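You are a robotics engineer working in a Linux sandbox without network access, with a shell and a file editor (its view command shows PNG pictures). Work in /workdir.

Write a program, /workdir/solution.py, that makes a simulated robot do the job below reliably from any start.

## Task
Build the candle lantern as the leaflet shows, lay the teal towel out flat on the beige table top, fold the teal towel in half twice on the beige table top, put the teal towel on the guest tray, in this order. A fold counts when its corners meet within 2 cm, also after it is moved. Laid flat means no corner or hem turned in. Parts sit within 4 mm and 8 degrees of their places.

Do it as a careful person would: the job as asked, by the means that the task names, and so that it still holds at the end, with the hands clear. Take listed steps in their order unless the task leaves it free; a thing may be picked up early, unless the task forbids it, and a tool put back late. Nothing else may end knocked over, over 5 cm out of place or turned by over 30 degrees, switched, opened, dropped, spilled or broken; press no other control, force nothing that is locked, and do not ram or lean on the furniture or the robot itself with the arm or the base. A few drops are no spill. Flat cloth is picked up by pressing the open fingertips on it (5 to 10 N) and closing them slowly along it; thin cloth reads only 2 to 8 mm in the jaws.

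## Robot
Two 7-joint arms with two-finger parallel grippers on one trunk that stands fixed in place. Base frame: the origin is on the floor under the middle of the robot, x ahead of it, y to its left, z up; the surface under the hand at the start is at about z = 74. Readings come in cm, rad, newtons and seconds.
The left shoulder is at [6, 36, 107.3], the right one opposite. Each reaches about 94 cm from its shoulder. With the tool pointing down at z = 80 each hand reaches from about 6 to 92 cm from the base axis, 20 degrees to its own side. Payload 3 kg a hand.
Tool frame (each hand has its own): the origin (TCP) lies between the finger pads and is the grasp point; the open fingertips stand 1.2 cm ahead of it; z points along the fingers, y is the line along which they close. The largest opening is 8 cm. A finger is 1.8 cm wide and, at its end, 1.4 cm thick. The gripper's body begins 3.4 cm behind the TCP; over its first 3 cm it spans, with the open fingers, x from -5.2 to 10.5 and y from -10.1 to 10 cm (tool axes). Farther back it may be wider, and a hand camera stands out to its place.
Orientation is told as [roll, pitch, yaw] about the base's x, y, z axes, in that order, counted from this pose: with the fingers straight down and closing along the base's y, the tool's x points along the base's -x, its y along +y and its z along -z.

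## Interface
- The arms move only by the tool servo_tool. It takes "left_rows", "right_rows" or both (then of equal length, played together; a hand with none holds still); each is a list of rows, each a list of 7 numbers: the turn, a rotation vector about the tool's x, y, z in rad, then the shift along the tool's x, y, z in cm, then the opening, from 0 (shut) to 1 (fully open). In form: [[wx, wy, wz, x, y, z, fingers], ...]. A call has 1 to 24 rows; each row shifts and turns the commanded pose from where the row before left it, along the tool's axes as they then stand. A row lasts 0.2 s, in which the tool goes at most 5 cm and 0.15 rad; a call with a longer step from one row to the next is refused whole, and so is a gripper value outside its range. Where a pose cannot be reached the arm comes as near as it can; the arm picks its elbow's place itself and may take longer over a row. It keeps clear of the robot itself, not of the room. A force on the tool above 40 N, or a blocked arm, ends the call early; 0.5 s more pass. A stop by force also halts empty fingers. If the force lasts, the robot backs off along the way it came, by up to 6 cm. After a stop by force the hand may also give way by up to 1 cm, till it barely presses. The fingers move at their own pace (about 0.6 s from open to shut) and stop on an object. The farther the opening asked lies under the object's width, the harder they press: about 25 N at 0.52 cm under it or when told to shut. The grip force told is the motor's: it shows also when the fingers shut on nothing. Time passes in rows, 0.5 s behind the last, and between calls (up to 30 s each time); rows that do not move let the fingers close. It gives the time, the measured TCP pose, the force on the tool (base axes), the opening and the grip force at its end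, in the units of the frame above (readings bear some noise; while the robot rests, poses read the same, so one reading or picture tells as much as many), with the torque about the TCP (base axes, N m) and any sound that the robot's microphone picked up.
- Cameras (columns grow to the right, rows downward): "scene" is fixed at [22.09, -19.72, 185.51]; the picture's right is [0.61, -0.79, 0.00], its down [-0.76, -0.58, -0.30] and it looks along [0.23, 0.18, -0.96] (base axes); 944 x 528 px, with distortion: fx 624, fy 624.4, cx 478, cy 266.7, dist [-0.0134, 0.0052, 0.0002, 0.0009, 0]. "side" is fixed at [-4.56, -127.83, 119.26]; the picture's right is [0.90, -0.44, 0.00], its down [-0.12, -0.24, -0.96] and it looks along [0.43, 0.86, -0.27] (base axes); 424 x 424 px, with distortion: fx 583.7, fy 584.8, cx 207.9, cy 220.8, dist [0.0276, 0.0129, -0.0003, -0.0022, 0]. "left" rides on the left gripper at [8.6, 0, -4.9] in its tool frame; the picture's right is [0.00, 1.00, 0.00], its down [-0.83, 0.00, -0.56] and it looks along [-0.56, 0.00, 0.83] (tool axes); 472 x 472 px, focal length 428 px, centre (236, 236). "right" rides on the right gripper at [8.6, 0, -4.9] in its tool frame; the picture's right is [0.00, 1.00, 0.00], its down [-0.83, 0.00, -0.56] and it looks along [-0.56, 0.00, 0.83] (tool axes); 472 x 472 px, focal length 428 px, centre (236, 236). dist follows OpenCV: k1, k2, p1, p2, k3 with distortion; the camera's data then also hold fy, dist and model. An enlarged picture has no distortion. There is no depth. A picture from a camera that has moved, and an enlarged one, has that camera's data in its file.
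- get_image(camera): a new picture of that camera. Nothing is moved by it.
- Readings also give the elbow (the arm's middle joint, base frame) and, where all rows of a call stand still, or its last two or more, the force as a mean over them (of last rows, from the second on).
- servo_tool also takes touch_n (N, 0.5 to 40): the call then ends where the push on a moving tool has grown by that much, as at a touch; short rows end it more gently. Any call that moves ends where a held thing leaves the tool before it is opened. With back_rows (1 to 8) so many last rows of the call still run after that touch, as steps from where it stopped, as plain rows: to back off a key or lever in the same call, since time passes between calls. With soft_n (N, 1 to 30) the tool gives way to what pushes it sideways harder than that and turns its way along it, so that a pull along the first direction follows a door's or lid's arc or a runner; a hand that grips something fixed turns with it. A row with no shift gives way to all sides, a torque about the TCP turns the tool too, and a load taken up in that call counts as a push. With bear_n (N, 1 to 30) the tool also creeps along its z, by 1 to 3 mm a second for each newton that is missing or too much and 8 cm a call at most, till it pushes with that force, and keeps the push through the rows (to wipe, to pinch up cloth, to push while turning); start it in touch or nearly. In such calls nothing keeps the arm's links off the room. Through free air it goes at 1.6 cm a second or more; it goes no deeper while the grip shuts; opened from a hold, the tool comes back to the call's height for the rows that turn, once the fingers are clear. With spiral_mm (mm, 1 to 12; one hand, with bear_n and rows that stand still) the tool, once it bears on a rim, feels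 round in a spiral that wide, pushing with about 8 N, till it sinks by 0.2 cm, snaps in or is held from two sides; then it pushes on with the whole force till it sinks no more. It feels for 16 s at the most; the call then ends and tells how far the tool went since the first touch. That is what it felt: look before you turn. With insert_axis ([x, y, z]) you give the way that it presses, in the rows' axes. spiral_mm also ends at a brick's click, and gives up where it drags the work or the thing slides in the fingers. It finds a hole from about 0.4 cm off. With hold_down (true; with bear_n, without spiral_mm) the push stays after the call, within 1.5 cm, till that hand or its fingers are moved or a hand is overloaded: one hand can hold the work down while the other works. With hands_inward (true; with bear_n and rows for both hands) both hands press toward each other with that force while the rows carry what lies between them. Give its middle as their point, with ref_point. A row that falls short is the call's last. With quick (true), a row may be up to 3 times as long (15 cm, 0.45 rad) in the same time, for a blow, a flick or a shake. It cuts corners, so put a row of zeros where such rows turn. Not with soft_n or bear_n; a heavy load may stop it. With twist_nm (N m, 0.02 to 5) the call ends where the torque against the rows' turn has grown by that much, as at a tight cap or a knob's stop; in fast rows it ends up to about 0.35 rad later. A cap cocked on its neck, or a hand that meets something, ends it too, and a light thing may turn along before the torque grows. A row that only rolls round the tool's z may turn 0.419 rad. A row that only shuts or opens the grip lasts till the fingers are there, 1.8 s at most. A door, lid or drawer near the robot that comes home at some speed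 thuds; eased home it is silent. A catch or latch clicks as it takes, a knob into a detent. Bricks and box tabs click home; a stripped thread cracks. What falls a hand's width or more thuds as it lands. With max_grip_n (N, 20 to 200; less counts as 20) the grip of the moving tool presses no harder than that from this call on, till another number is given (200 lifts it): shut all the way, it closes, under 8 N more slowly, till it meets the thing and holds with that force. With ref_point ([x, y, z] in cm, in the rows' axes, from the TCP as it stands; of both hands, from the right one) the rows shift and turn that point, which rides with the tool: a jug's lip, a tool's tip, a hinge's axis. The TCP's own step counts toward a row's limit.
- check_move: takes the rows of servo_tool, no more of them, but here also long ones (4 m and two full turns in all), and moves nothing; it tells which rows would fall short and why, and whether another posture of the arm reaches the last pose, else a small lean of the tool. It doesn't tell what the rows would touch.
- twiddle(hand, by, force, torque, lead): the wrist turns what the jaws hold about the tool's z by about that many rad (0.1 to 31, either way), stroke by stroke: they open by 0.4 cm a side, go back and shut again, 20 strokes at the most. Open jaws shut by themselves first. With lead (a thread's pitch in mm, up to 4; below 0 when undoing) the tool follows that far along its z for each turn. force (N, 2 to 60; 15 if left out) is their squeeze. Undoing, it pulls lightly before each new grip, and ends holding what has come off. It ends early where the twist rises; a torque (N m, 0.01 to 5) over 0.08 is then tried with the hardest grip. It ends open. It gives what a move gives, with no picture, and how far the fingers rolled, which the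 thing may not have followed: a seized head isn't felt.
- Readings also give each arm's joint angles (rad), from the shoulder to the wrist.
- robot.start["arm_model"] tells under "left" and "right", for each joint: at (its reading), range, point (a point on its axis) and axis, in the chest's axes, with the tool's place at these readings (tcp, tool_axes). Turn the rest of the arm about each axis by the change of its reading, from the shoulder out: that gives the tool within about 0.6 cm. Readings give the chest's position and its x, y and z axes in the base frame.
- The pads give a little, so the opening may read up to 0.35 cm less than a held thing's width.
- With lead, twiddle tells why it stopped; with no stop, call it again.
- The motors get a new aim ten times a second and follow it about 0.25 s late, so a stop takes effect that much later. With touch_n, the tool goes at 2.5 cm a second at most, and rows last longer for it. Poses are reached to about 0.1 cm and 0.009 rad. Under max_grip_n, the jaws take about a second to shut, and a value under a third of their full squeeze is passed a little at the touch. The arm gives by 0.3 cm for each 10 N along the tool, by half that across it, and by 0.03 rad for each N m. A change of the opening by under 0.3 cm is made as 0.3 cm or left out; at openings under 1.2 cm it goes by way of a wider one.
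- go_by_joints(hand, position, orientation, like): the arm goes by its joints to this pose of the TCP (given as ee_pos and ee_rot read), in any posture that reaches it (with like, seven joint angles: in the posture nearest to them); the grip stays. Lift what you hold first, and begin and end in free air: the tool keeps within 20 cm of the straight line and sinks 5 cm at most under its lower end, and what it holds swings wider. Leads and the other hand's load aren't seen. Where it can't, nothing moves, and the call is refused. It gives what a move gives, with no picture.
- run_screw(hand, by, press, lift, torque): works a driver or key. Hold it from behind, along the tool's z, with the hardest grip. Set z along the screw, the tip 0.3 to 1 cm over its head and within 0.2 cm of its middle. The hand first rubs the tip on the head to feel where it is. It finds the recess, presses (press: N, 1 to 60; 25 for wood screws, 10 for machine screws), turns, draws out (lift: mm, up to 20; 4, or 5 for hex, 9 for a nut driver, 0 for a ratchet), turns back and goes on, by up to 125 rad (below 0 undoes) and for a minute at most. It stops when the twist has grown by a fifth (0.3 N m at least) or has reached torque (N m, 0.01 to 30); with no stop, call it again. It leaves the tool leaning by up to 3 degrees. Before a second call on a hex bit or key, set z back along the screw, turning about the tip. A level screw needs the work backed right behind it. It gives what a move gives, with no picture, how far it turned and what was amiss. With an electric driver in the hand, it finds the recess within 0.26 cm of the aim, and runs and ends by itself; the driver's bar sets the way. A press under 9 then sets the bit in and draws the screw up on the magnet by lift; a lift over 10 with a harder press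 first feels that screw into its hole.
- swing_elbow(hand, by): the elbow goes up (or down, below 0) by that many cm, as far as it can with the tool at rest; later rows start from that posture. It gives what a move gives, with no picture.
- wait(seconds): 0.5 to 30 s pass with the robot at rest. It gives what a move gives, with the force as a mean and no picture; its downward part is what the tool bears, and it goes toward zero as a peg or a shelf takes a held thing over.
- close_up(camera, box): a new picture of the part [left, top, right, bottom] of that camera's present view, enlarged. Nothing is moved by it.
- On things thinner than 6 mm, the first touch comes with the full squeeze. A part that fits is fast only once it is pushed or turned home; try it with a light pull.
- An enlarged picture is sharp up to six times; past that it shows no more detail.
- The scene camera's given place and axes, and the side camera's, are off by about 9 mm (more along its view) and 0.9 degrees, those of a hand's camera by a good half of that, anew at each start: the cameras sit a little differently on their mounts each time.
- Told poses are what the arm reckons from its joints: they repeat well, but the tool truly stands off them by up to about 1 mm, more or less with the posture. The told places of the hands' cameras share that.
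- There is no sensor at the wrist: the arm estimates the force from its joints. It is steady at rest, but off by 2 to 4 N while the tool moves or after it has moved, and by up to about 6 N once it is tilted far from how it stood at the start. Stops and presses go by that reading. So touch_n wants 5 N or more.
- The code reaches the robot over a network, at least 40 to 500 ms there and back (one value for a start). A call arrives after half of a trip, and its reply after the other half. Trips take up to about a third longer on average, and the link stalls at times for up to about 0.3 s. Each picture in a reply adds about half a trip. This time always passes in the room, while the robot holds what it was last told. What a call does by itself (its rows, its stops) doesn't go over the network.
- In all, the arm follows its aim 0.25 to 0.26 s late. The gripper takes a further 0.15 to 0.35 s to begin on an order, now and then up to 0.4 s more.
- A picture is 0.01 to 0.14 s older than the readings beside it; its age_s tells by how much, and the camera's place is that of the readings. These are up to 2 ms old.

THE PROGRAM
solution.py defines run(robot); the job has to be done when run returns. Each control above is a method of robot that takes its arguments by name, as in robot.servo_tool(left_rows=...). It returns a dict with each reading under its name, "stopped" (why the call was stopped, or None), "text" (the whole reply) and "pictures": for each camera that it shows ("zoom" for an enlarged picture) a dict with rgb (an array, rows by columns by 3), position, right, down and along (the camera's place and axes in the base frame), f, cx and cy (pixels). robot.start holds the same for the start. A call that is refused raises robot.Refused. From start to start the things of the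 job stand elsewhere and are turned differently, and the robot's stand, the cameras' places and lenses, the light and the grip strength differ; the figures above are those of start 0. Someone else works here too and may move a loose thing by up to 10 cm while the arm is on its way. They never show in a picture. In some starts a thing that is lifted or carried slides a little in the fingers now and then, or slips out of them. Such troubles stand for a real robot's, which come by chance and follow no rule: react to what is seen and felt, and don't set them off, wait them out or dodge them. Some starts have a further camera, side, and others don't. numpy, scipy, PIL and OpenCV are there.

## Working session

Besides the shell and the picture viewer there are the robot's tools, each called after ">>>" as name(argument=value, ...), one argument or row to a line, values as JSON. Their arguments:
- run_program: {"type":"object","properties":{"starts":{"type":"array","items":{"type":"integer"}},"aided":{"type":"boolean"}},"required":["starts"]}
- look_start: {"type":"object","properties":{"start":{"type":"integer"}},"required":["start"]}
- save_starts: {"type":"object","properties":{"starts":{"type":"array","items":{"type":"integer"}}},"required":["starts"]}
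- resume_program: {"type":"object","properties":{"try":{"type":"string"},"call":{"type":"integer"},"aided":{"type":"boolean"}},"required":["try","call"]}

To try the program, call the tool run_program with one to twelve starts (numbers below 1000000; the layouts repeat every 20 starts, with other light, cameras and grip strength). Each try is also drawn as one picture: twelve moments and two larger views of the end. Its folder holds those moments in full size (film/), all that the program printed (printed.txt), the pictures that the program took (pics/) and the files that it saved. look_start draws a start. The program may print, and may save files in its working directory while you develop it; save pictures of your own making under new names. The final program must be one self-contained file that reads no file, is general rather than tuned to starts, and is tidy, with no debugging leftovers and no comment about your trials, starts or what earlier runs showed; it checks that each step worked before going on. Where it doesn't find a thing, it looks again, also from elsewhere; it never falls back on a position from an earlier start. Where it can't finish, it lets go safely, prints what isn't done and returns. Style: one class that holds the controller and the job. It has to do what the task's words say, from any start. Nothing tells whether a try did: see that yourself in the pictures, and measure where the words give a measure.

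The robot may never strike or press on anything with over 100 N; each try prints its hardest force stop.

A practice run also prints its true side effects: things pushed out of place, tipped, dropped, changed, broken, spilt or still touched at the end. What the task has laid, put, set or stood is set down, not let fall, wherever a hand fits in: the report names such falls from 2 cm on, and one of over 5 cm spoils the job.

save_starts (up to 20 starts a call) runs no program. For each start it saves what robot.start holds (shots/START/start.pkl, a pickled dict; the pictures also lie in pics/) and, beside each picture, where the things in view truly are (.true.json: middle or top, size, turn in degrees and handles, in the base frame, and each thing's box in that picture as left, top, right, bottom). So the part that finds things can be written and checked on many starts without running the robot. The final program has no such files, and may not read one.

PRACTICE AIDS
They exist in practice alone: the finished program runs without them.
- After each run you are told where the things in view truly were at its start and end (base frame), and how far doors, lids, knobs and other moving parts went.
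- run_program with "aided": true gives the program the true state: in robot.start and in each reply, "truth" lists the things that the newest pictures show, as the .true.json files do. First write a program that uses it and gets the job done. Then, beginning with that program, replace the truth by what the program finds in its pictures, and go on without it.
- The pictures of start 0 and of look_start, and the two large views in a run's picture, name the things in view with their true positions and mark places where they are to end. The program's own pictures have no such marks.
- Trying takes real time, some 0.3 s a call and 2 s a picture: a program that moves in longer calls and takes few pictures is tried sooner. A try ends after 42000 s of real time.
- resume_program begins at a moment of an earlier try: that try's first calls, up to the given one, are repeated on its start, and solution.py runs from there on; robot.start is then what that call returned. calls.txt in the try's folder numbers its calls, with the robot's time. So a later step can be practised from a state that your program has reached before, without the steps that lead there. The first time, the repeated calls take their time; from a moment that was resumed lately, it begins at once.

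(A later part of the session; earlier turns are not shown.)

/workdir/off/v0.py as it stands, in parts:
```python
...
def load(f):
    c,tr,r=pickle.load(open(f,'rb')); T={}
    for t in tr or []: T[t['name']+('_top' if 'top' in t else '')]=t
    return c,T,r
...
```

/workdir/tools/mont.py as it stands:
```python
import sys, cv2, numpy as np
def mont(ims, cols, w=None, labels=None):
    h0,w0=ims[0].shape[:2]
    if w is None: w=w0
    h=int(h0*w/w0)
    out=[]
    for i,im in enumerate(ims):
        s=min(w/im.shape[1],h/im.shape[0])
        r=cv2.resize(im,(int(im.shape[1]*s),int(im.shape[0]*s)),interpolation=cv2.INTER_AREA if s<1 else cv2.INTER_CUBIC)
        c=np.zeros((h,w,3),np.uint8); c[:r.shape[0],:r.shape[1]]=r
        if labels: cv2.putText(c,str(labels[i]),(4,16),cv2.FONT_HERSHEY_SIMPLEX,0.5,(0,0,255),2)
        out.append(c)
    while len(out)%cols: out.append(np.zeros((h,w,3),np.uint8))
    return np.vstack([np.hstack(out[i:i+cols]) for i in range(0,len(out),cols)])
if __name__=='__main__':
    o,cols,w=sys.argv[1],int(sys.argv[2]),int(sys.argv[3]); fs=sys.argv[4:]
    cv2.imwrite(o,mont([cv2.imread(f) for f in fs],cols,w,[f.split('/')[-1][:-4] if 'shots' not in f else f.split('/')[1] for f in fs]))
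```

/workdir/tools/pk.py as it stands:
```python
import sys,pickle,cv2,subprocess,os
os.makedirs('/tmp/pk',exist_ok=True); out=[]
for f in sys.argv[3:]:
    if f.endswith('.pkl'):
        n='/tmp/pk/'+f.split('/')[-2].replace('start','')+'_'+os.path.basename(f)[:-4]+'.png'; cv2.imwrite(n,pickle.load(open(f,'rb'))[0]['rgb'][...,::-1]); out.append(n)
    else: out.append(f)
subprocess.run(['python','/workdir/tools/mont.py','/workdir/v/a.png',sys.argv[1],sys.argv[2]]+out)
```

```bash
cd /workdir; cat tools/tl.py | head -20; for s in 20 21 22 24 25 257 26 31 34; do echo "== $s: $(grep -E 'END|Setback|Not done|Done' runs/016_start$s/log.txt | cut -c1-70 | tr '\n' ';')"; grep -E "^[0-9]+s #[0-9]+ +(look_at_towel|spread_by)" runs/016_start$s/log.txt | sed -E 's/.*(spread_by_[a-z]+).*/\1/; s/^([0-9]+s).*area ([0-9]+) .* (v[0-9]+) .*open (.*)/\1 \2 \3 \4/; s/^([0-9]+s).*area ([0-9]+) .* (v[0-9]+).*/\1 \2 \3/' | tr '\n' '|'; echo; done; python3 tools/pk.py 8 240 $(for s in 20 22 24 25 257 26; do ls runs/016_start$s/p*look_at_towel*.pkl | tail -n +2 | head -8; done)
```

```text
import sys,re
for d in sys.argv[1:]:
    print('==',d.split('/')[-1]); n=0
    for l in open(d+'/log.txt'):
        if 'look_at_towel' in l: n+=1
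        if n<2 or re.search(r'lies_flat  -> False|spread_by_\w+  -> None|fit_ring|long_edge  -> None|let_go|drape|take_tip .* -> [-0-9]',l): continue
        l=l.rstrip(); l=re.sub(r' f\[.*?\]','',l); l=re.sub(r'(\d+)\.\d\d',r'\1',l) if 'long_edge' in l else l
        l=re.sub(r' inward=\[.*?\]| angle=\d+|point=| ax \[.*?\]','',l)
        if ' pinch ' in l: l=re.sub(r'(-> \(.*?\)).*\|',r'\1',l)
        if 'stretch' in l: l=re.sub(r'[LR]\[.*?\]','',l)
        l=l.replace('look_at_towel  -> towel','LOOK').replace('stopped in row','row').replace('; the commanded pose is now the measured one','')
        l=re.sub(r'\[(-?\d+)\.\d (-?\d+)\.\d (-?\d+)\.\d\]',r'[\1 \2 \3]',l)
        print(re.sub(' +',' ',l)[:220])
== 20: Setback: stopped in row 10 (left hand): the held thing left the tool; ;END 442.6 real 2377;
52s 348 v17 0.27|179s 348 v38 0.27|spread_by_diagonal|319s 466 v46 0.37|spread_by_diagonal|443s #229 look_at_towel  -> RAISED stopped in row 4 (left hand): the arm was blocked (forearm o v53 T [50.7 -5.5 0.3] [27.8 -19.6 2.3] [54.6 11.1 0.4] [31.6 29.3 0.5] open 0.59|
== 21: END 598.4 real 2625;
65s 360 v17 0.29|263s 359 v41 0.29|spread_by_diagonal|360s 628 v46 0.5|spread_by_diagonal|439s 764 v50 0.6|spread_by_edge|484s 1297 v51 0.99|526s 654 v52 0.5|555s 365 v53 0.27|598s 327 v54 0.22|
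== 22: Setback: the towel slipped out of the fingers;END 620.1 real 2705;
58s 373 v17 0.29|232s 373 v39 0.29|spread_by_diagonal|324s 624 v44 0.5|spread_by_edge|372s 1060 v45 0.81|spread_by_edge|428s 373 v46 0.29|spread_by_diagonal|496s 664 v50 0.52|spread_by_edge|548s 532 v51 0.42|spread_by_edge|589s 414 v52 0.34|spread_by_edge|
== 24: END 612.2 real 2754;
58s 369 v17 0.29|232s 369 v42 0.29|spread_by_diagonal|307s 763 v46 0.59|spread_by_diagonal|407s 556 v51 0.44|spread_by_edge|459s 1072 v52 0.83|spread_by_edge|505s 1302 v53 1.0|542s 659 v54 0.51|574s 377 v55 0.28|612s 318 v56 0.22|
== 25: END 428.5 real 1866;
49s 434 v17 0.33|202s 435 v40 0.33|spread_by_diagonal|278s 749 v44 0.58|spread_by_edge|319s 1299 v45 1.0|331s 1301 v46 1.0|366s 651 v47 0.49|391s 377 v48 0.29|428s 318 v49 0.23|
== 257: Setback: the cup is no longer where it was;END 622.2 real 2616;
63s 405 v17 0.31|275s 404 v48 0.31|spread_by_diagonal|374s 679 v53 0.54|spread_by_edge|424s 1059 v54 0.82|spread_by_edge|474s 1047 v55 0.81|spread_by_edge|522s 1106 v56 0.86|spread_by_diagonal|617s 623 v61 0.5|spread_by_edge|
== 26: Setback: stopped in row 7 (left hand): the held thing left the tool; t;Setback: stopped in row 9 (right hand): the held thing left the tool; ;END 622.5 real 2935;
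58s 343 v17 0.27|281s 343 v46 0.27|spread_by_diagonal|358s 567 v50 0.45|spread_by_edge|404s 663 v51 0.52|spread_by_edge|454s 500 v52 0.41|spread_by_edge|508s 517 v53 0.41|spread_by_diagonal|585s 333 v57 0.26|spread_by_diagonal|
== 31: END 621.0 real 2798;
55s 360 v17 0.28|223s 360 v42 0.28|spread_by_diagonal|369s 751 v50 0.59|spread_by_edge|418s 716 v51 0.56|spread_by_edge|463s 518 v52 0.42|spread_by_edge|509s 609 v53 0.48|spread_by_diagonal|592s 794 v57 0.62|spread_by_edge|
== 34: Setback: the cup is no longer where it was;END 624.1 real 2770;
73s 391 v21 0.3|270s 392 v52 0.3|spread_by_diagonal|343s 555 v56 0.43|spread_by_edge|391s 687 v58 0.54|spread_by_edge|436s 1121 v59 0.86|spread_by_edge|479s 1116 v60 0.86|spread_by_diagonal|556s 690 v64 0.54|spread_by_diagonal|
```

View /workdir/v/a.png

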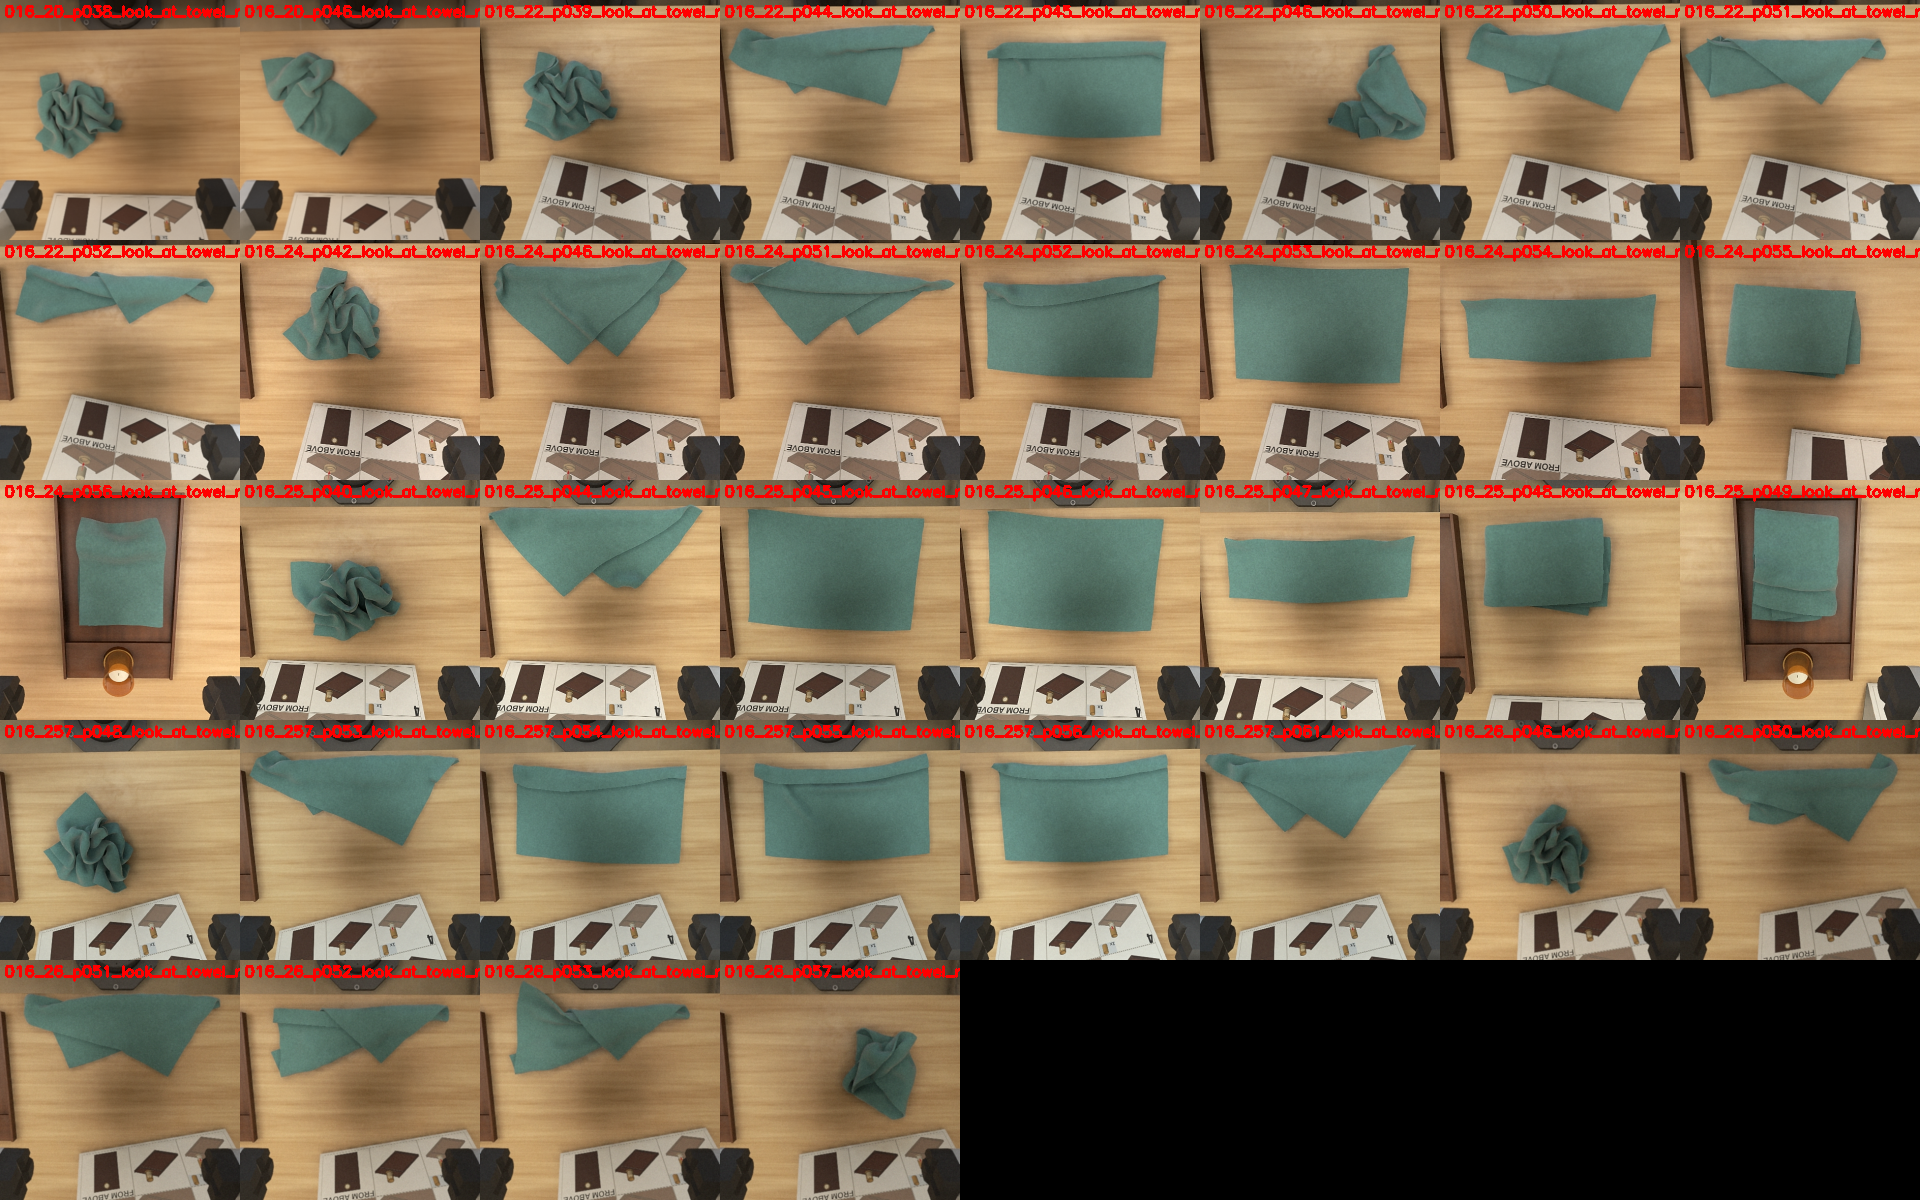

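```bash
cd /workdir; cut -c1-190 runs/016_start33/log.txt | tail -12; echo ======; grep -vE "fit_ring|sight_ring|foot_offset" runs/016_start28/log.txt | cut -c1-170 | sed -n 6,40p; echo =====; grep -vE "fit_ring|sight_ring|foot_offset" runs/016_start38/log.txt | cut -c1-190 | grep -B6 -A10 -m1 "left the tool"; grep -h "left the tool" runs/006*/log.txt runs/006*/printed.txt 2>/dev/null | wc -l; sed -n 1,25p dev/x14.py | grep -n "" | head -0; grep -h "score" runs/016_*/log.txt | awk '{print $2,$3}' | sort | tr '\n' ';'
```

```text
  File "solution.py", line 1079, in _job
    j.build_lantern()
    ~~~~~~~~~~~~~~~^^
  File "solution.py", line 611, in build_lantern
    self.survey()
    ~~~~~~~~~~~^^
  File "solution.py", line 1023, in w
    r=fn(self,*a,**k); out=_f(r);
  File "solution.py", line 449, in survey
    raise RuntimeError("the leaflet was not found")
RuntimeError: the leaflet was not found
END 19.0 real 40
======
14s #14  find_leaflet  -> 0.76 (foot=[67.20 8.00] back=[0.99 -0.16])T[77.3, 6.5, 87.3] tilt 0 yaw -101.0
   score cup 0.72
   score candle 0.7
   score chimney 0.52
14s #14  find_parts  -> {cup:[31.20 19.90 74.00] can:[55.50 38.80 74.00] chi:[45.00 51.40 74.00]} T[31.5, 19.7, 75.1] T[56.5, 39.3, 76.7] T[45.5, 51.8, 78.2]
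29s #24  calibrate right -> True [-0.039 0.127 0.766 -0.001 0.000 0.002]
34s #26  find_tray  -> v13 (middle=[45.20 -33.40] length=34.60 width=22.20 axis=[1.00 -0.00])T[45.4, -33.5, 75.1] tilt 0 yaw -90.0
45s #34  calibrate left -> True [-0.265 0.206 -0.685 0.002 0.002 -0.000]
45s #34 survey  -> None 
52s #37 look_at_towel  -> towel(area 364 24.7x23.7 at [46.5 4.0] ax [-0.98 0.19] tips [33 -1]100 [53 -9]106 [34 -6]115 [49 15]122 [52 15]124 [45 14]128 [37 5]128) v17 T [
61s #45 pick right cup -> (pitch=0 bias=-0.13) T[31.4, 19.9, 76.6] tilt 0 yaw 110.0 | R[31.6 19.9 77.8] g5.64 f[-0 -1 -1]
74s #54  seated cup -> True 
74s #54 insert cup -0.1 -> None T[58.9, -33.3, 75.7] tilt 0 yaw 105.0T[45.4, -33.4, 75.1] tilt 0 yaw -90.0 | R[61.5 -33.4 89.8] g7.96 f[-1 -1 0]
88s #64 pick left candle -> (pitch=0 bias=0) T[56.5, 39.4, 78.2] tilt 0 yaw -73.0 | L[56.6 39.4 79.7] g3.72 f[-0 0 -0]
88s #64 free_spot  -> [30.00 12.60 74.00] 
98s #69 set_down left -> None  | L[30.0 12.6 90.2] g8.0 f[-2 0 -1]
112s #78 pick right candle -> (pitch=0 bias=-0.19) T[30.0, 12.8, 78.2] tilt 0 yaw -73.0 | R[30.0 12.8 79.7] g3.72 f[-1 -1 -0]
   !! #79 stopped in row 4 (right hand): the held thing left the tool; the commanded pose is now the measured one
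113s #79 insert candle -0.2 -> RAISED stopped in row 4 (right hand): the held thing left the tool; T[30.1, 12.5, 76.7] tilt 0 yaw -73.0T[45.4, -33.4, 75.1] tilt 0 yaw -90
Setback: stopped in row 4 (right hand): the held thing left the tool; the commanded pose is now the measured one
115s #80 let_go  -> None 
118s #82 find_tray  -> v29 (middle=[45.20 -33.30] length=34.60 width=22.00 axis=[1.00 -0.00])T[45.4, -33.4, 75.1] tilt 0 yaw -90.0
127s #91  part_views  -> (v30 v31 v32 v33) 
   score candle 0.49
127s #91  find_parts  -> {} T[30.1, 12.5, 76.7]
   score candle 0.49
140s #104  find_parts  -> {} T[30.1, 12.5, 76.7]
140s #104 search candle -> RAISED the candle was not found standing 
Setback: the candle was not found standing
140s #104 let_go  -> None 
142s #106 find_tray  -> v40 (middle=[45.10 -33.30] length=34.40 width=22.00 axis=[1.00 -0.00])T[45.4, -33.4, 75.1] tilt 0 yaw -90.0
152s #115  part_views  -> (v41 v42 v43 v44) 
   score candle 0.5
152s #115  find_parts  -> {} T[30.1, 12.5, 76.7]
   score candle 0.49
=====
128s #89  seated candle -> True 
128s #89 insert candle -0.0 -> None T[73.7, -48.4, 77.7] tilt 0 yaw 110.0T[60.1, -48.5, 75.1] tilt 0 yaw -90.0 | R[76.2 -48.3 93.2] g7.99 f[-1 -1 1]
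141s #99 pick left chimney -> (pitch=0 bias=0) T[68.0, 30.9, 79.7] tilt 0 yaw -30.0 | L[67.8 30.9 82.1] g5.21 f[-0 1 -2]
141s #99 free_spot  -> [65.20 13.50 74.00] 
150s #104 set_down left -> None  | L[65.2 13.6 92.6] g7.99 f[0 0 -1]
164s #113 pick right chimney -> (pitch=0 bias=0.12) T[65.4, 13.7, 79.8] tilt 0 yaw -30.0 | R[65.5 13.7 82.2] g5.21 f[-1 0 -0]
   !! #114 stopped in row 4 (right hand): the held thing left the tool; the commanded pose is now the measured one
165s #114 insert chimney 0.1 -> RAISED stopped in row 4 (right hand): the held thing left the tool; T[73.0, 13.5, 76.6] tilt 90 yaw -90.0T[60.1, -48.5, 75.1] tilt 0 yaw -90.0 | R[64.5 5.9 89
Setback: stopped in row 4 (right hand): the held thing left the tool; the commanded pose is now the measured one
167s #115 let_go  -> None 
170s #117 find_tray  -> v38 (middle=[59.80 -48.50] length=34.60 width=22.00 axis=[1.00 -0.00])T[60.1, -48.5, 75.1] tilt 0 yaw -90.0
   SHORT left ['part_views'] [68.2 11.8 117.8] [68.0 24.0 117.9] [0.14, 0.824, 0.068, 0.496, 0.04, 2.257, 0.211]
179s #126  part_views  -> (v39 v40 v41 v42) 
   score chimney 0.41
179s #126  find_parts  -> {} T[73.0, 13.5, 76.6]
   SHORT right ['search'] [65.9 -4.5 118.1] [62.2 -2.6 118.0] [0.328, 0.859, 0.442, 0.482, -0.098, 2.169, 0.639]
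   score chimney 0.46
12
candle 0.48;candle 0.49;candle 0.49;candle 0.49;candle 0.5;candle 0.5;candle 0.5;candle 0.5;candle 0.5;candle 0.67;candle 0.7;candle 0.71;candle 0.71;candle 0.71;candle 0.71;candle 0.72;candle 0.73;candle 0.73;candle 0.74;candle 0.75;chimney 0.4;chimney 0.41;chimney 0.41;chimney 0.42;chimney 0.42;chimney 0.44;chimney 0.45;chimney 0.45;chimney 0.46;chimney 0.46;chimney 0.52;chimney 0.59;chimney 0.6;chimney 0.6;chimney 0.61;chimney 0.61;chimney 0.65;chimney 0.65;chimney 0.66;chimney 0.67;chimney 0.69;cup 0.64;cup 0.64;cup 0.66;cup 0.66;cup 0.67;cup 0.67;cup 0.69;cup 0.7;cup 0.7;cup 0.71;cup 0.71;cup 0.72;cup 0.72;cup 0.72;
```

```bash
cd /workdir; cut -c1-170 runs/036_start18/log.txt | head -24; sed -n 14,28p dev/x14.py | cut -c1-260; tail -5 dev/x14.py | cut -c1-330; echo; for r in 022 023; do grep -vE "SHORT|ELBOW" runs/${r}_start18/log.txt | cut -c1-150 | head -14; done; cat dev/x7.py | cut -c1-250
```

```text
  half t284 [69.8 16.3 0.8] [40.2 16.2 0.7] [40.2 15.3 0.3] [69.8 15.6 0.3] spread 29.6 g 7.99 7.99 0.0 0.0
   inner tip z {lef:1.08 rig:1.09}
  closed t296 [66.8 15.9 1.6] [40.8 16.3 0.7] [40.7 15.4 0.3] [66.3 15.1 0.2] spread 26.1 g 0.96 0.91 26.4 25.7
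   TCP ['[66.3 14.3 75.8]', '[66.7 -3.9 75.9]']
  hang t301 [69.1 16.1 29.0] [70.1 17.2 2.0] [72.3 16.3 1.4] [70.4 15.2 27.7] spread 3.2 g 0.84 0.79 22.8 23.7
   TCP [68.9 14.5 102.5] [0.76 -0.25 -0.61] [0.258, 0.279, 0.117, 2.272, 0.201, -0.333, -1.559] [1.065, 0.461, -0.728, 2.079, -0.538, -0.251, -0.571]
   SHORT left [] [39.0 14.5 78.8] [49.9 14.3 91.0] [1.082, 0.227, -0.595, 2.789, -0.003, -0.574, -1.108]
   SHORT right [] [39.1 -3.9 78.8] [49.1 -4.0 90.1] [1.705, 0.524, -1.077, 2.615, -0.304, -0.461, -0.483]
  laid t304 [50.2 15.9 17.4] [64.8 16.4 0.3] [66.6 15.3 0.8] [51.2 15.1 15.8] spread 16.4 g 0.86 0.77 23.1 23.6
   TCP [49.9 14.3 91.0]
   hem 65.70 from TCP 15.83
   ELBOW [33.49, 44.0, 122.9]
  low t308 [62.5 16.2 3.6] [65.6 16.1 0.3] [67.3 15.0 0.8] [62.3 15.4 1.5] spread 5.0 g 0.84 0.72 21.7 22.2
   TCP [62.0 14.6 77.5]
  open t310 [64.4 16.4 3.4] [65.9 16.1 0.3] [67.6 15.0 0.9] [62.9 15.4 1.3] spread 4.7 g 5.54 5.52 0.1 0.6
   ELBOW [30.4, 44.5, 127.19]
  gone t312 [64.7 16.1 3.4] [65.9 16.1 0.3] [67.6 15.0 0.9] [62.9 15.4 1.4] spread 4.7 g 5.52 5.52 0.0 0.0
322s #17 look_at_towel  -> towel(area 371 24.1x16.6 at [59.3 5.3] ax [0.04 1.00] tips [52 18]115 [68 15]118 [66 -5]122 [51 -5]122 [66 17]137) v4 T [64.7 16.1 3.4] [65.9 1
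   inner [56.88 6.91]
   inner tip z {rig:1.60}
  closed t334 [64.1 16.3 3.4] [65.2 16.5 0.3] [67.0 15.5 0.9] [62.4 15.7 1.4] spread 4.6 g 7.99 1.39 0.2 25.5
   TCP ['[55.7 7.0 76.2]']
  before rim t341 [44.4 -26.5 2.5] [44.6 -25.4 0.3] [45.2 -23.4 0.9] [46.1 -28.1 1.4] spread 4.8 g 7.99 1.01 0.1 22.0
[-0.955, 0.602, 0.965, 2.34, -0.897, 0.642, -2.435]
    _edge(j,grips,out,V.m2+.8,.6,2,V.force)
    P=lambda pts:{h:[(above(base[h]+s*out,z),_tilt(grips[h][1],-out,r)) for s,z,r in pts] for h in HANDS}
    j.move(P(V.lift),3.5); j.note(j.robot.wait(seconds=1.5)); _T(j,'hang'); print('   TCP',_f(j.at('left'),1),_f(j.pose['left'][1][:,2]),j.state['left_joint angles'],j.state['right_joint angles'])
    if min(j.gap(h) for h in HANDS)<.55: raise RuntimeError('one layer')
    j.move(P(V.lay+V.drag),4.8); _T(j,'laid'); print('   TCP',_f(j.at('left'),1))
    K=_K(j); hem=(K[1][0]+K[2][0])/2 if K[2][2]>-1 else j.at('left')[0]+24.3; d=hem-base['left'][0]; print('   hem',_f(hem),'from TCP',_f(hem-j.at('left')[0]))
    for h in HANDS: base[h]=base[h]+d*out
    j.move(P(V.back),2.5); _T(j,'low'); print('   TCP',_f(j.at('left'),1)); _snap(j,'low','left')
    j.play({h:[(j.at(h)+(*(out*(g-1)/2),0),j.pose[h][1],g) for g in np.linspace(1.6,V.wide,7)] for h in HANDS}); _T(j,'open'); _snap(j,'open','left')
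    for h in HANDS: j.held[h]=None
    j.rise(HANDS,10,2); _T(j,'gone')
    return j.look_at_towel((base['left']+base['right'])/2-8*out,42)
def _sled(j,p,V):
    axis=j.leftward(p); out=across(axis); A,O=((p.points-p.box.middle)@np.c_[axis,out]).T
    inner=p.box.middle+V.k*axis+(np.percentile(O[np.abs(A-V.k)<1.5],99)-V.m)*out; yaw=heading(axis); print('   inner',_f(inner))
    _setup(j); j.cams={'side':dict(position=vec(34.94,-104.98,112.12),along=vec(.2177,.9194,-.3277),right=unit(vec(.9194,-.2177,0)),down=np.cross(vec(.2177,.9194,-.3277),unit(vec(.9194,-.2177,0))),f=452,cx=212,cy=212,rgb=np.zeros((424,424)))}; half=j.find_towel(j.look('right')); _T(j,'half')
    r=.9
    V=Record(a=2.5,b=3.0,m2=4.6,force=10,lift=[(-5,4,-.1),(-9,13,.2),(-12,24,.6),(-6,30,r),(-1,29,r)],lay=[(-4,27.5,r),(-12,24.5,r),(-21,16,.7)],drag=[(-27,8,.2),(-31,4.8,0)],
        back=[(-24,4.8,0),(-21,5.8,0),(-16,7,0),(-9,7,0),(-5,5,0),(-3.7,3.4,0)],wide=5.5,k=1.5,m=5.5,kforce=10,Z=8.5)
    _sled(j,_flip(j,half,V),V)

variant 0 02:12:40
(a=2.60 b=3.60 c=2.40 roll=0.00 gap=5.60 force=10 final=0 end=4.00 s=-11.50 wide=5 sweep=0) [67.39 14.33] [67.51 -3.23]
  closed t297 [67.9 16.2 0.9] [43.0 16.4 0.6] [42.6 15.5 0.3] [67.8 15.4 0.2] spread 25.3 g 1.01 1.39 24.4 24.1
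  top t300 [54.4 16.3 11.3] [43.2 16.4 0.6] [42.7 15.5 0.3] [54.2 15.5 10.7] spread 11.7 g 0.91 1.03 21.4 16.0
  end t302 [44.0 16.3 2.9] [43.1 16.4 0.5] [42.7 15.5 0.2] [43.8 15.5 2.4] spread 1.5 g 0.91 0.96 21.7 25.8
   TCP [43.5 14.3 78.1]
  opened t304 [43.2 14.1 6.6] [43.3 16.5 0.5] [42.8 15.5 0.3] [43.2 13.9 5.7] spread 2.6 g 5.02 4.97 0.2 0.0
  gone t306 [36.9 16.1 0.3] [43.3 16.5 0.5] [42.8 15.6 0.3] [39.3 15.6 1.7] spread 6.4 g 5.02 4.97 0.0 0.0
314s #14 look_at_towel  -> towel(area 403 23.2x18.8 at [46.0 5.4] ax [0.00 1.00] tips [37 16]108 [39 -5]113 [56 17]117 [54 -6]125) v2 T [36.9 16.1 0.3
END 314.0 real 173
variant 1 02:16:30
(a=2.60 b=3.60 c=2.20 roll=0.70 gap=4.60 force=10 final=1.50 end=5.60 s=-11.50 wide=5 sweep=3) [67.59 14.33] [67.71 -3.23]
  closed t295 [68.4 16.2 0.4] [41.9 16.2 0.7] [41.7 15.2 0.3] [68.0 15.4 0.1] spread 26.7 g 1.46 1.32 11.4 5.5
  top t300 [55.2 16.3 11.3] [41.9 16.2 0.7] [41.7 15.2 0.3] [55.3 15.4 10.4] spread 13.6 g 1.44 1.37 1.6 0.9
  end t303 [45.1 16.2 4.8] [41.9 16.2 0.7] [41.7 15.2 0.3] [45.6 15.3 4.0] spread 3.9 g 1.42 1.34 0.5 0.7
   TCP [43.6 14.3 79.6]
  opened t310 [41.9 14.8 6.2] [41.9 16.2 0.7] [41.7 15.2 0.3] [43.0 14.2 5.7] spread 2.3 g 5.02 5.04 0.1 0.0
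  gone t312 [39.1 15.8 1.6] [41.9 16.2 0.8] [41.7 15.3 0.3] [41.2 15.4 2.9] spread 2.8 g 5.02 5.04 0.3 0.1
323s #14 look_at_towel  -> towel(area 386 23.6x17.5 at [47.5 5.0] ax [-0.02 1.00] tips [39 17]106 [56 17]123 [55 -6]128 [43 -6]153 [41 -5]154) v2 T [3
END 323.2 real 222
def _classic(j,half,V):
    axis,grips,mid={},{},{}; axis=j.leftward(half); out=-across(axis); way=-out; W=29.5
    for h,along in(('left',half.box.width/2-V.a),('right',V.b-half.box.width/2)):
        ax=attitude(heading(axis)-math.pi/2-SIDE[h]*math.pi/2,-.15); mid[h]=j.midline(half,axis,along)-1.2*ax[:2,2]
        grips[h]=(mid[h]+(W/2-V.c)*out,ax)
    print(_f(V),_f(grips['left'][0]),_f(grips['right'][0]))
    j.travel({h:(above(xy,18),ax,V.gap) for h,(xy,ax) in grips.items()})
    _pinch(j,grips,V.gap,V.force,2,3.8,V.final)
    P=lambda pts:{h:[(above(mid[h]+s*out,z),_tilt(grips[h][1],way,r*V.roll)) for s,z,r in pts] for h in HANDS}
    j.move(P(((9,7.5,.1),(4,11.5,.3),(-1,12.5,.5))),3); _T(j,'top')
    j.move(P(((-6,10.5,.8),(V.s+1,V.end+1.5,1),(V.s,V.end,1))),3); _T(j,'end'); print('   TCP',_f(j.at('left'),1))
    j.play({h:[(j.at(h),j.pose[h][1],g) for g in(2.5,3.5,V.wide,V.wide)] for h in HANDS}); _T(j,'opened')
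    for h in HANDS: j.held[h]=None
    j.move({h:[(j.at(h)+(*(V.sweep*way),3),),(j.at(h)+(*(V.sweep*way),10),)] for h in HANDS},2); _T(j,'gone')
    return j.look_at_towel(mid['right']+7*axis+7*way,42)
def _job(j):
    _setup(j); half=j.find_towel(j.look('right')); k=_variant(2); print('variant',k,_time.strftime('%X'))
    V=[Record(a=2.6,b=3.6,c=2.4,roll=0.0,gap=5.6,force=10,final=0,end=4.0,s=-11.5,wide=5,sweep=0),
       Record(a=2.6,b=3.6,c=2.2,roll=0.7,gap=4.6,force=10,final=1.5,end=5.6,s=-11.5,wide=5,sweep=3)][k]
    _classic(j,half,V)
```

```bash
cd /workdir; python3 - <<'E'
import json,glob,math,numpy as np
for i in range(20):
    T={t['name']+('_top' if 'top' in t else ''):t for f in glob.glob(f'shots/{i}/pics/*.true.json') for t in json.load(open(f))['things']}
    cx,cy=T['beige table top_top']['top'][:2]; L=T['leaflet']; a=math.radians(L['yaw']+90); n=np.array([math.cos(a),math.sin(a)]); t=np.array([-n[1],n[0]]); F=np.array(L['centre'][:2])-9.65*n
    e=[F-21*t,F+21*t]; fx=lambda y:F[0]+(y-F[1])*t[0]/t[1]
    print(i,'near',round(cx-35,1),'cy',cy,'ends',np.round(e[0]),np.round(e[1]),'foot-near at y=-5,13:',round(fx(-5)-cx+35,1),round(fx(13)-cx+35,1), 'parts',[np.round(T[k]['centre'][:2]).tolist() for k in('brass candle cup','votive candle','amber glass chimney')])
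E
grep -vE "SHORT|ELBOW" runs/037_start18/log.txt | cut -c1-170 | tail -22;  grep -vE "SHORT|ELBOW" runs/033_start18/log.txt | cut -c1-150 | head -12
```

```text
0 near 28.4 cy -14.0 ends [ 74. -20.] [75. 22.] foot-near at y=-5,13: 45.8 46.4 parts [[47.0, 36.0], [33.0, 18.0], [50.0, 22.0]]
1 near 28.4 cy -9.0 ends [ 77. -13.] [66. 27.] foot-near at y=-5,13: 46.5 41.7 parts [[36.0, 32.0], [49.0, 30.0], [64.0, 38.0]]
2 near 23.4 cy -4.0 ends [ 62. -11.] [71. 30.] foot-near at y=-5,13: 39.8 43.9 parts [[41.0, 36.0], [52.0, 40.0], [54.0, 27.0]]
3 near 38.4 cy -9.0 ends [ 75. -18.] [76. 24.] foot-near at y=-5,13: 37.0 37.3 parts [[51.0, 41.0], [66.0, 26.0], [48.0, 26.0]]
4 near 23.4 cy 1.0 ends [64. -6.] [69. 36.] foot-near at y=-5,13: 41.1 43.0 parts [[38.0, 38.0], [44.0, 46.0], [56.0, 36.0]]
5 near 38.4 cy -4.0 ends [ 79. -24.] [81. 18.] foot-near at y=-5,13: 41.7 42.7 parts [[53.0, 52.0], [56.0, 35.0], [46.0, 33.0]]
6 near 38.4 cy -4.0 ends [82. -9.] [74. 32.] foot-near at y=-5,13: 43.0 39.5 parts [[66.0, 37.0], [69.0, 22.0], [48.0, 29.0]]
7 near 33.4 cy -4.0 ends [ 78. -26.] [79. 16.] foot-near at y=-5,13: 44.7 45.1 parts [[60.0, 17.0], [42.0, 44.0], [47.0, 36.0]]
8 near 23.4 cy 1.0 ends [ 64. -12.] [72. 29.] foot-near at y=-5,13: 41.7 45.2 parts [[32.0, 20.0], [56.0, 39.0], [46.0, 52.0]]
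9 near 33.4 cy -9.0 ends [ 70. -22.] [72. 20.] foot-near at y=-5,13: 37.6 38.2 parts [[56.0, 42.0], [58.0, 30.0], [70.0, 27.0]]
10 near 33.4 cy -14.0 ends [ 76. -24.] [73. 18.] foot-near at y=-5,13: 41.5 40.3 parts [[50.0, 29.0], [41.0, 12.0], [62.0, 31.0]]
11 near 33.4 cy 1.0 ends [ 80. -17.] [76. 25.] foot-near at y=-5,13: 45.7 44.1 parts [[45.0, 34.0], [58.0, 26.0], [75.0, 36.0]]
12 near 33.4 cy -4.0 ends [ 79. -28.] [75. 14.] foot-near at y=-5,13: 43.4 41.5 parts [[50.0, 28.0], [54.0, 47.0], [62.0, 40.0]]
13 near 43.4 cy 1.0 ends [ 82. -16.] [81. 26.] foot-near at y=-5,13: 37.9 37.6 parts [[52.0, 31.0], [64.0, 39.0], [66.0, 54.0]]
right edges [37.98 -3.78] [67.57 -0.79]
   inner tip z {lef:1.10 rig:1.10}
  closed t340 [62.3 18.5 1.6] [36.6 16.2 0.4] [36.6 15.3 -1.1] [61.7 17.7 0.2] spread 25.9 g 0.96 0.89 26.4 26.5
   TCP ['[61.8 16.6 75.8]', '[64.2 -1.3 75.9]']
  mid t342 [47.0 17.2 10.4] [36.6 16.2 0.4] [36.6 15.3 -1.1] [46.7 16.4 9.0] spread 10.6 g 0.86 0.84 23.8 26.2
  low t344 [41.3 16.5 3.9] [36.6 16.2 0.4] [36.6 15.3 -1.1] [41.0 15.7 2.4] spread 4.9 g 0.86 0.86 23.1 26.0
   TCP [40.7 14.7 78.0]
  open t346 [42.9 16.8 4.6] [36.6 16.3 0.3] [36.6 15.4 -1.1] [43.1 16.1 3.2] spread 6.5 g 5.47 5.47 0.1 0.0
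  gone t349 [34.8 16.0 1.8] [36.4 16.2 0.3] [36.5 15.3 -1.1] [37.8 15.4 3.5] spread 3.1 g 5.47 5.47 0.1 0.0
359s #35 look_at_towel  -> towel(area 365 23.6x16.6 at [43.6 5.7] ax [-0.09 1.00] tips [35 17]110 [51 18]120 [52 -5]124 [38 -5]146) v6 T [34.8 16.0 1.8] [36.4 16.2 0.3] [
   inner [45.99 6.88]
   inner tip z {rig:1.62}
  closed t370 [35.3 16.3 1.8] [36.9 16.5 0.4] [36.7 15.6 -0.8] [38.2 15.6 3.5] spread 3.0 g 7.97 1.08 0.0 25.9
   TCP ['[47.3 7.1 76.3]']
  before rim t377 [68.9 -25.7 1.5] [68.6 -27.3 0.7] [67.8 -26.7 0.3] [67.8 -27.8 3.0] spread 2.4 g 7.97 0.96 0.1 24.0
[0.00 -0.49 -0.87] [0.147, 0.424, 0.047, 2.199, -0.771, 0.787, 0.822]
  on rim t380 [69.5 -40.0 2.2] [69.1 -41.7 1.3] [68.3 -41.0 0.9] [68.4 -42.2 3.6] spread 2.5 g 7.97 0.96 0.0 24.0
  in t382 [69.4 -44.6 2.0] [69.1 -46.2 1.3] [68.3 -45.5 0.9] [68.4 -47.1 3.8] spread 2.7 g 7.97 0.94 0.0 23.8
  down t384 [69.6 -44.2 2.0] [69.4 -45.8 1.3] [68.5 -45.2 0.9] [68.6 -46.7 3.8] spread 2.7 g 7.97 0.94 0.0 24.3
  placed t388 [69.5 -43.9 1.9] [69.3 -45.6 1.3] [68.5 -45.0 0.9] [68.6 -46.5 3.8] spread 2.8 g 7.97 6.48 0.0 0.1
390s #51 look_at_towel  -> towel(area 353 24.0x16.6 at [57.3 -50.2] ax [-0.99 0.15] tips [47 -41]100 [70 -44]110 [67 -59]122 [47 -56]130) v10 T [69.5 -43.9 1.9] [69.3 -45
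END 390.1 real 980
  half t284 [69.8 16.3 0.8] [40.2 16.2 0.7] [40.2 15.3 0.3] [69.8 15.6 0.3] spread 29.6 g 7.99 7.99 0.0 0.0
left edges [40.15 14.25] [69.95 14.25]
right edges [40.35 -3.65] [70.12 -3.65]
   inner tip z {lef:1.13 rig:1.07}
  closed t296 [67.3 16.1 1.9] [40.8 16.2 0.7] [40.7 15.3 0.3] [66.4 15.2 0.3] spread 26.6 g 0.96 0.91 23.6 25.7
   TCP ['[66.7 14.4 76.0]', '[67.1 -3.9 76.0]']
  mid t298 [49.5 16.2 6.8] [40.5 16.2 0.7] [40.4 15.3 0.3] [49.2 15.3 5.1] spread 9.1 g 0.91 0.86 22.3 25.3
  low t300 [45.6 16.1 4.2] [40.4 16.3 1.0] [40.4 15.4 0.3] [45.2 15.2 2.5] spread 5.2 g 0.91 0.86 22.0 25.1
   TCP [45.0 14.5 78.0]
  open t302 [47.4 15.8 4.7] [40.4 16.3 0.7] [40.4 15.3 0.3] [47.6 15.6 3.2] spread 7.2 g 5.5 5.47 0.0 0.0
  gone t304 [39.4 15.6 1.9] [40.4 16.3 0.8] [40.4 15.3 0.3] [42.2 15.4 3.2] spread 2.8 g 5.5 5.47 0.0 0.1
313s #15 look_at_towel  -> towel(area 359 23.8x16.5 at [47.4 4.7] ax [-0.02 1.00] tips [39 16]113 [56 17]116 [55 -6]118 [41 -5]125 [43 -7]140) v4 T [3Traceback (most recent call last):
  File "<stdin>", line 4, in <module>
KeyError: 'leaflet'
```

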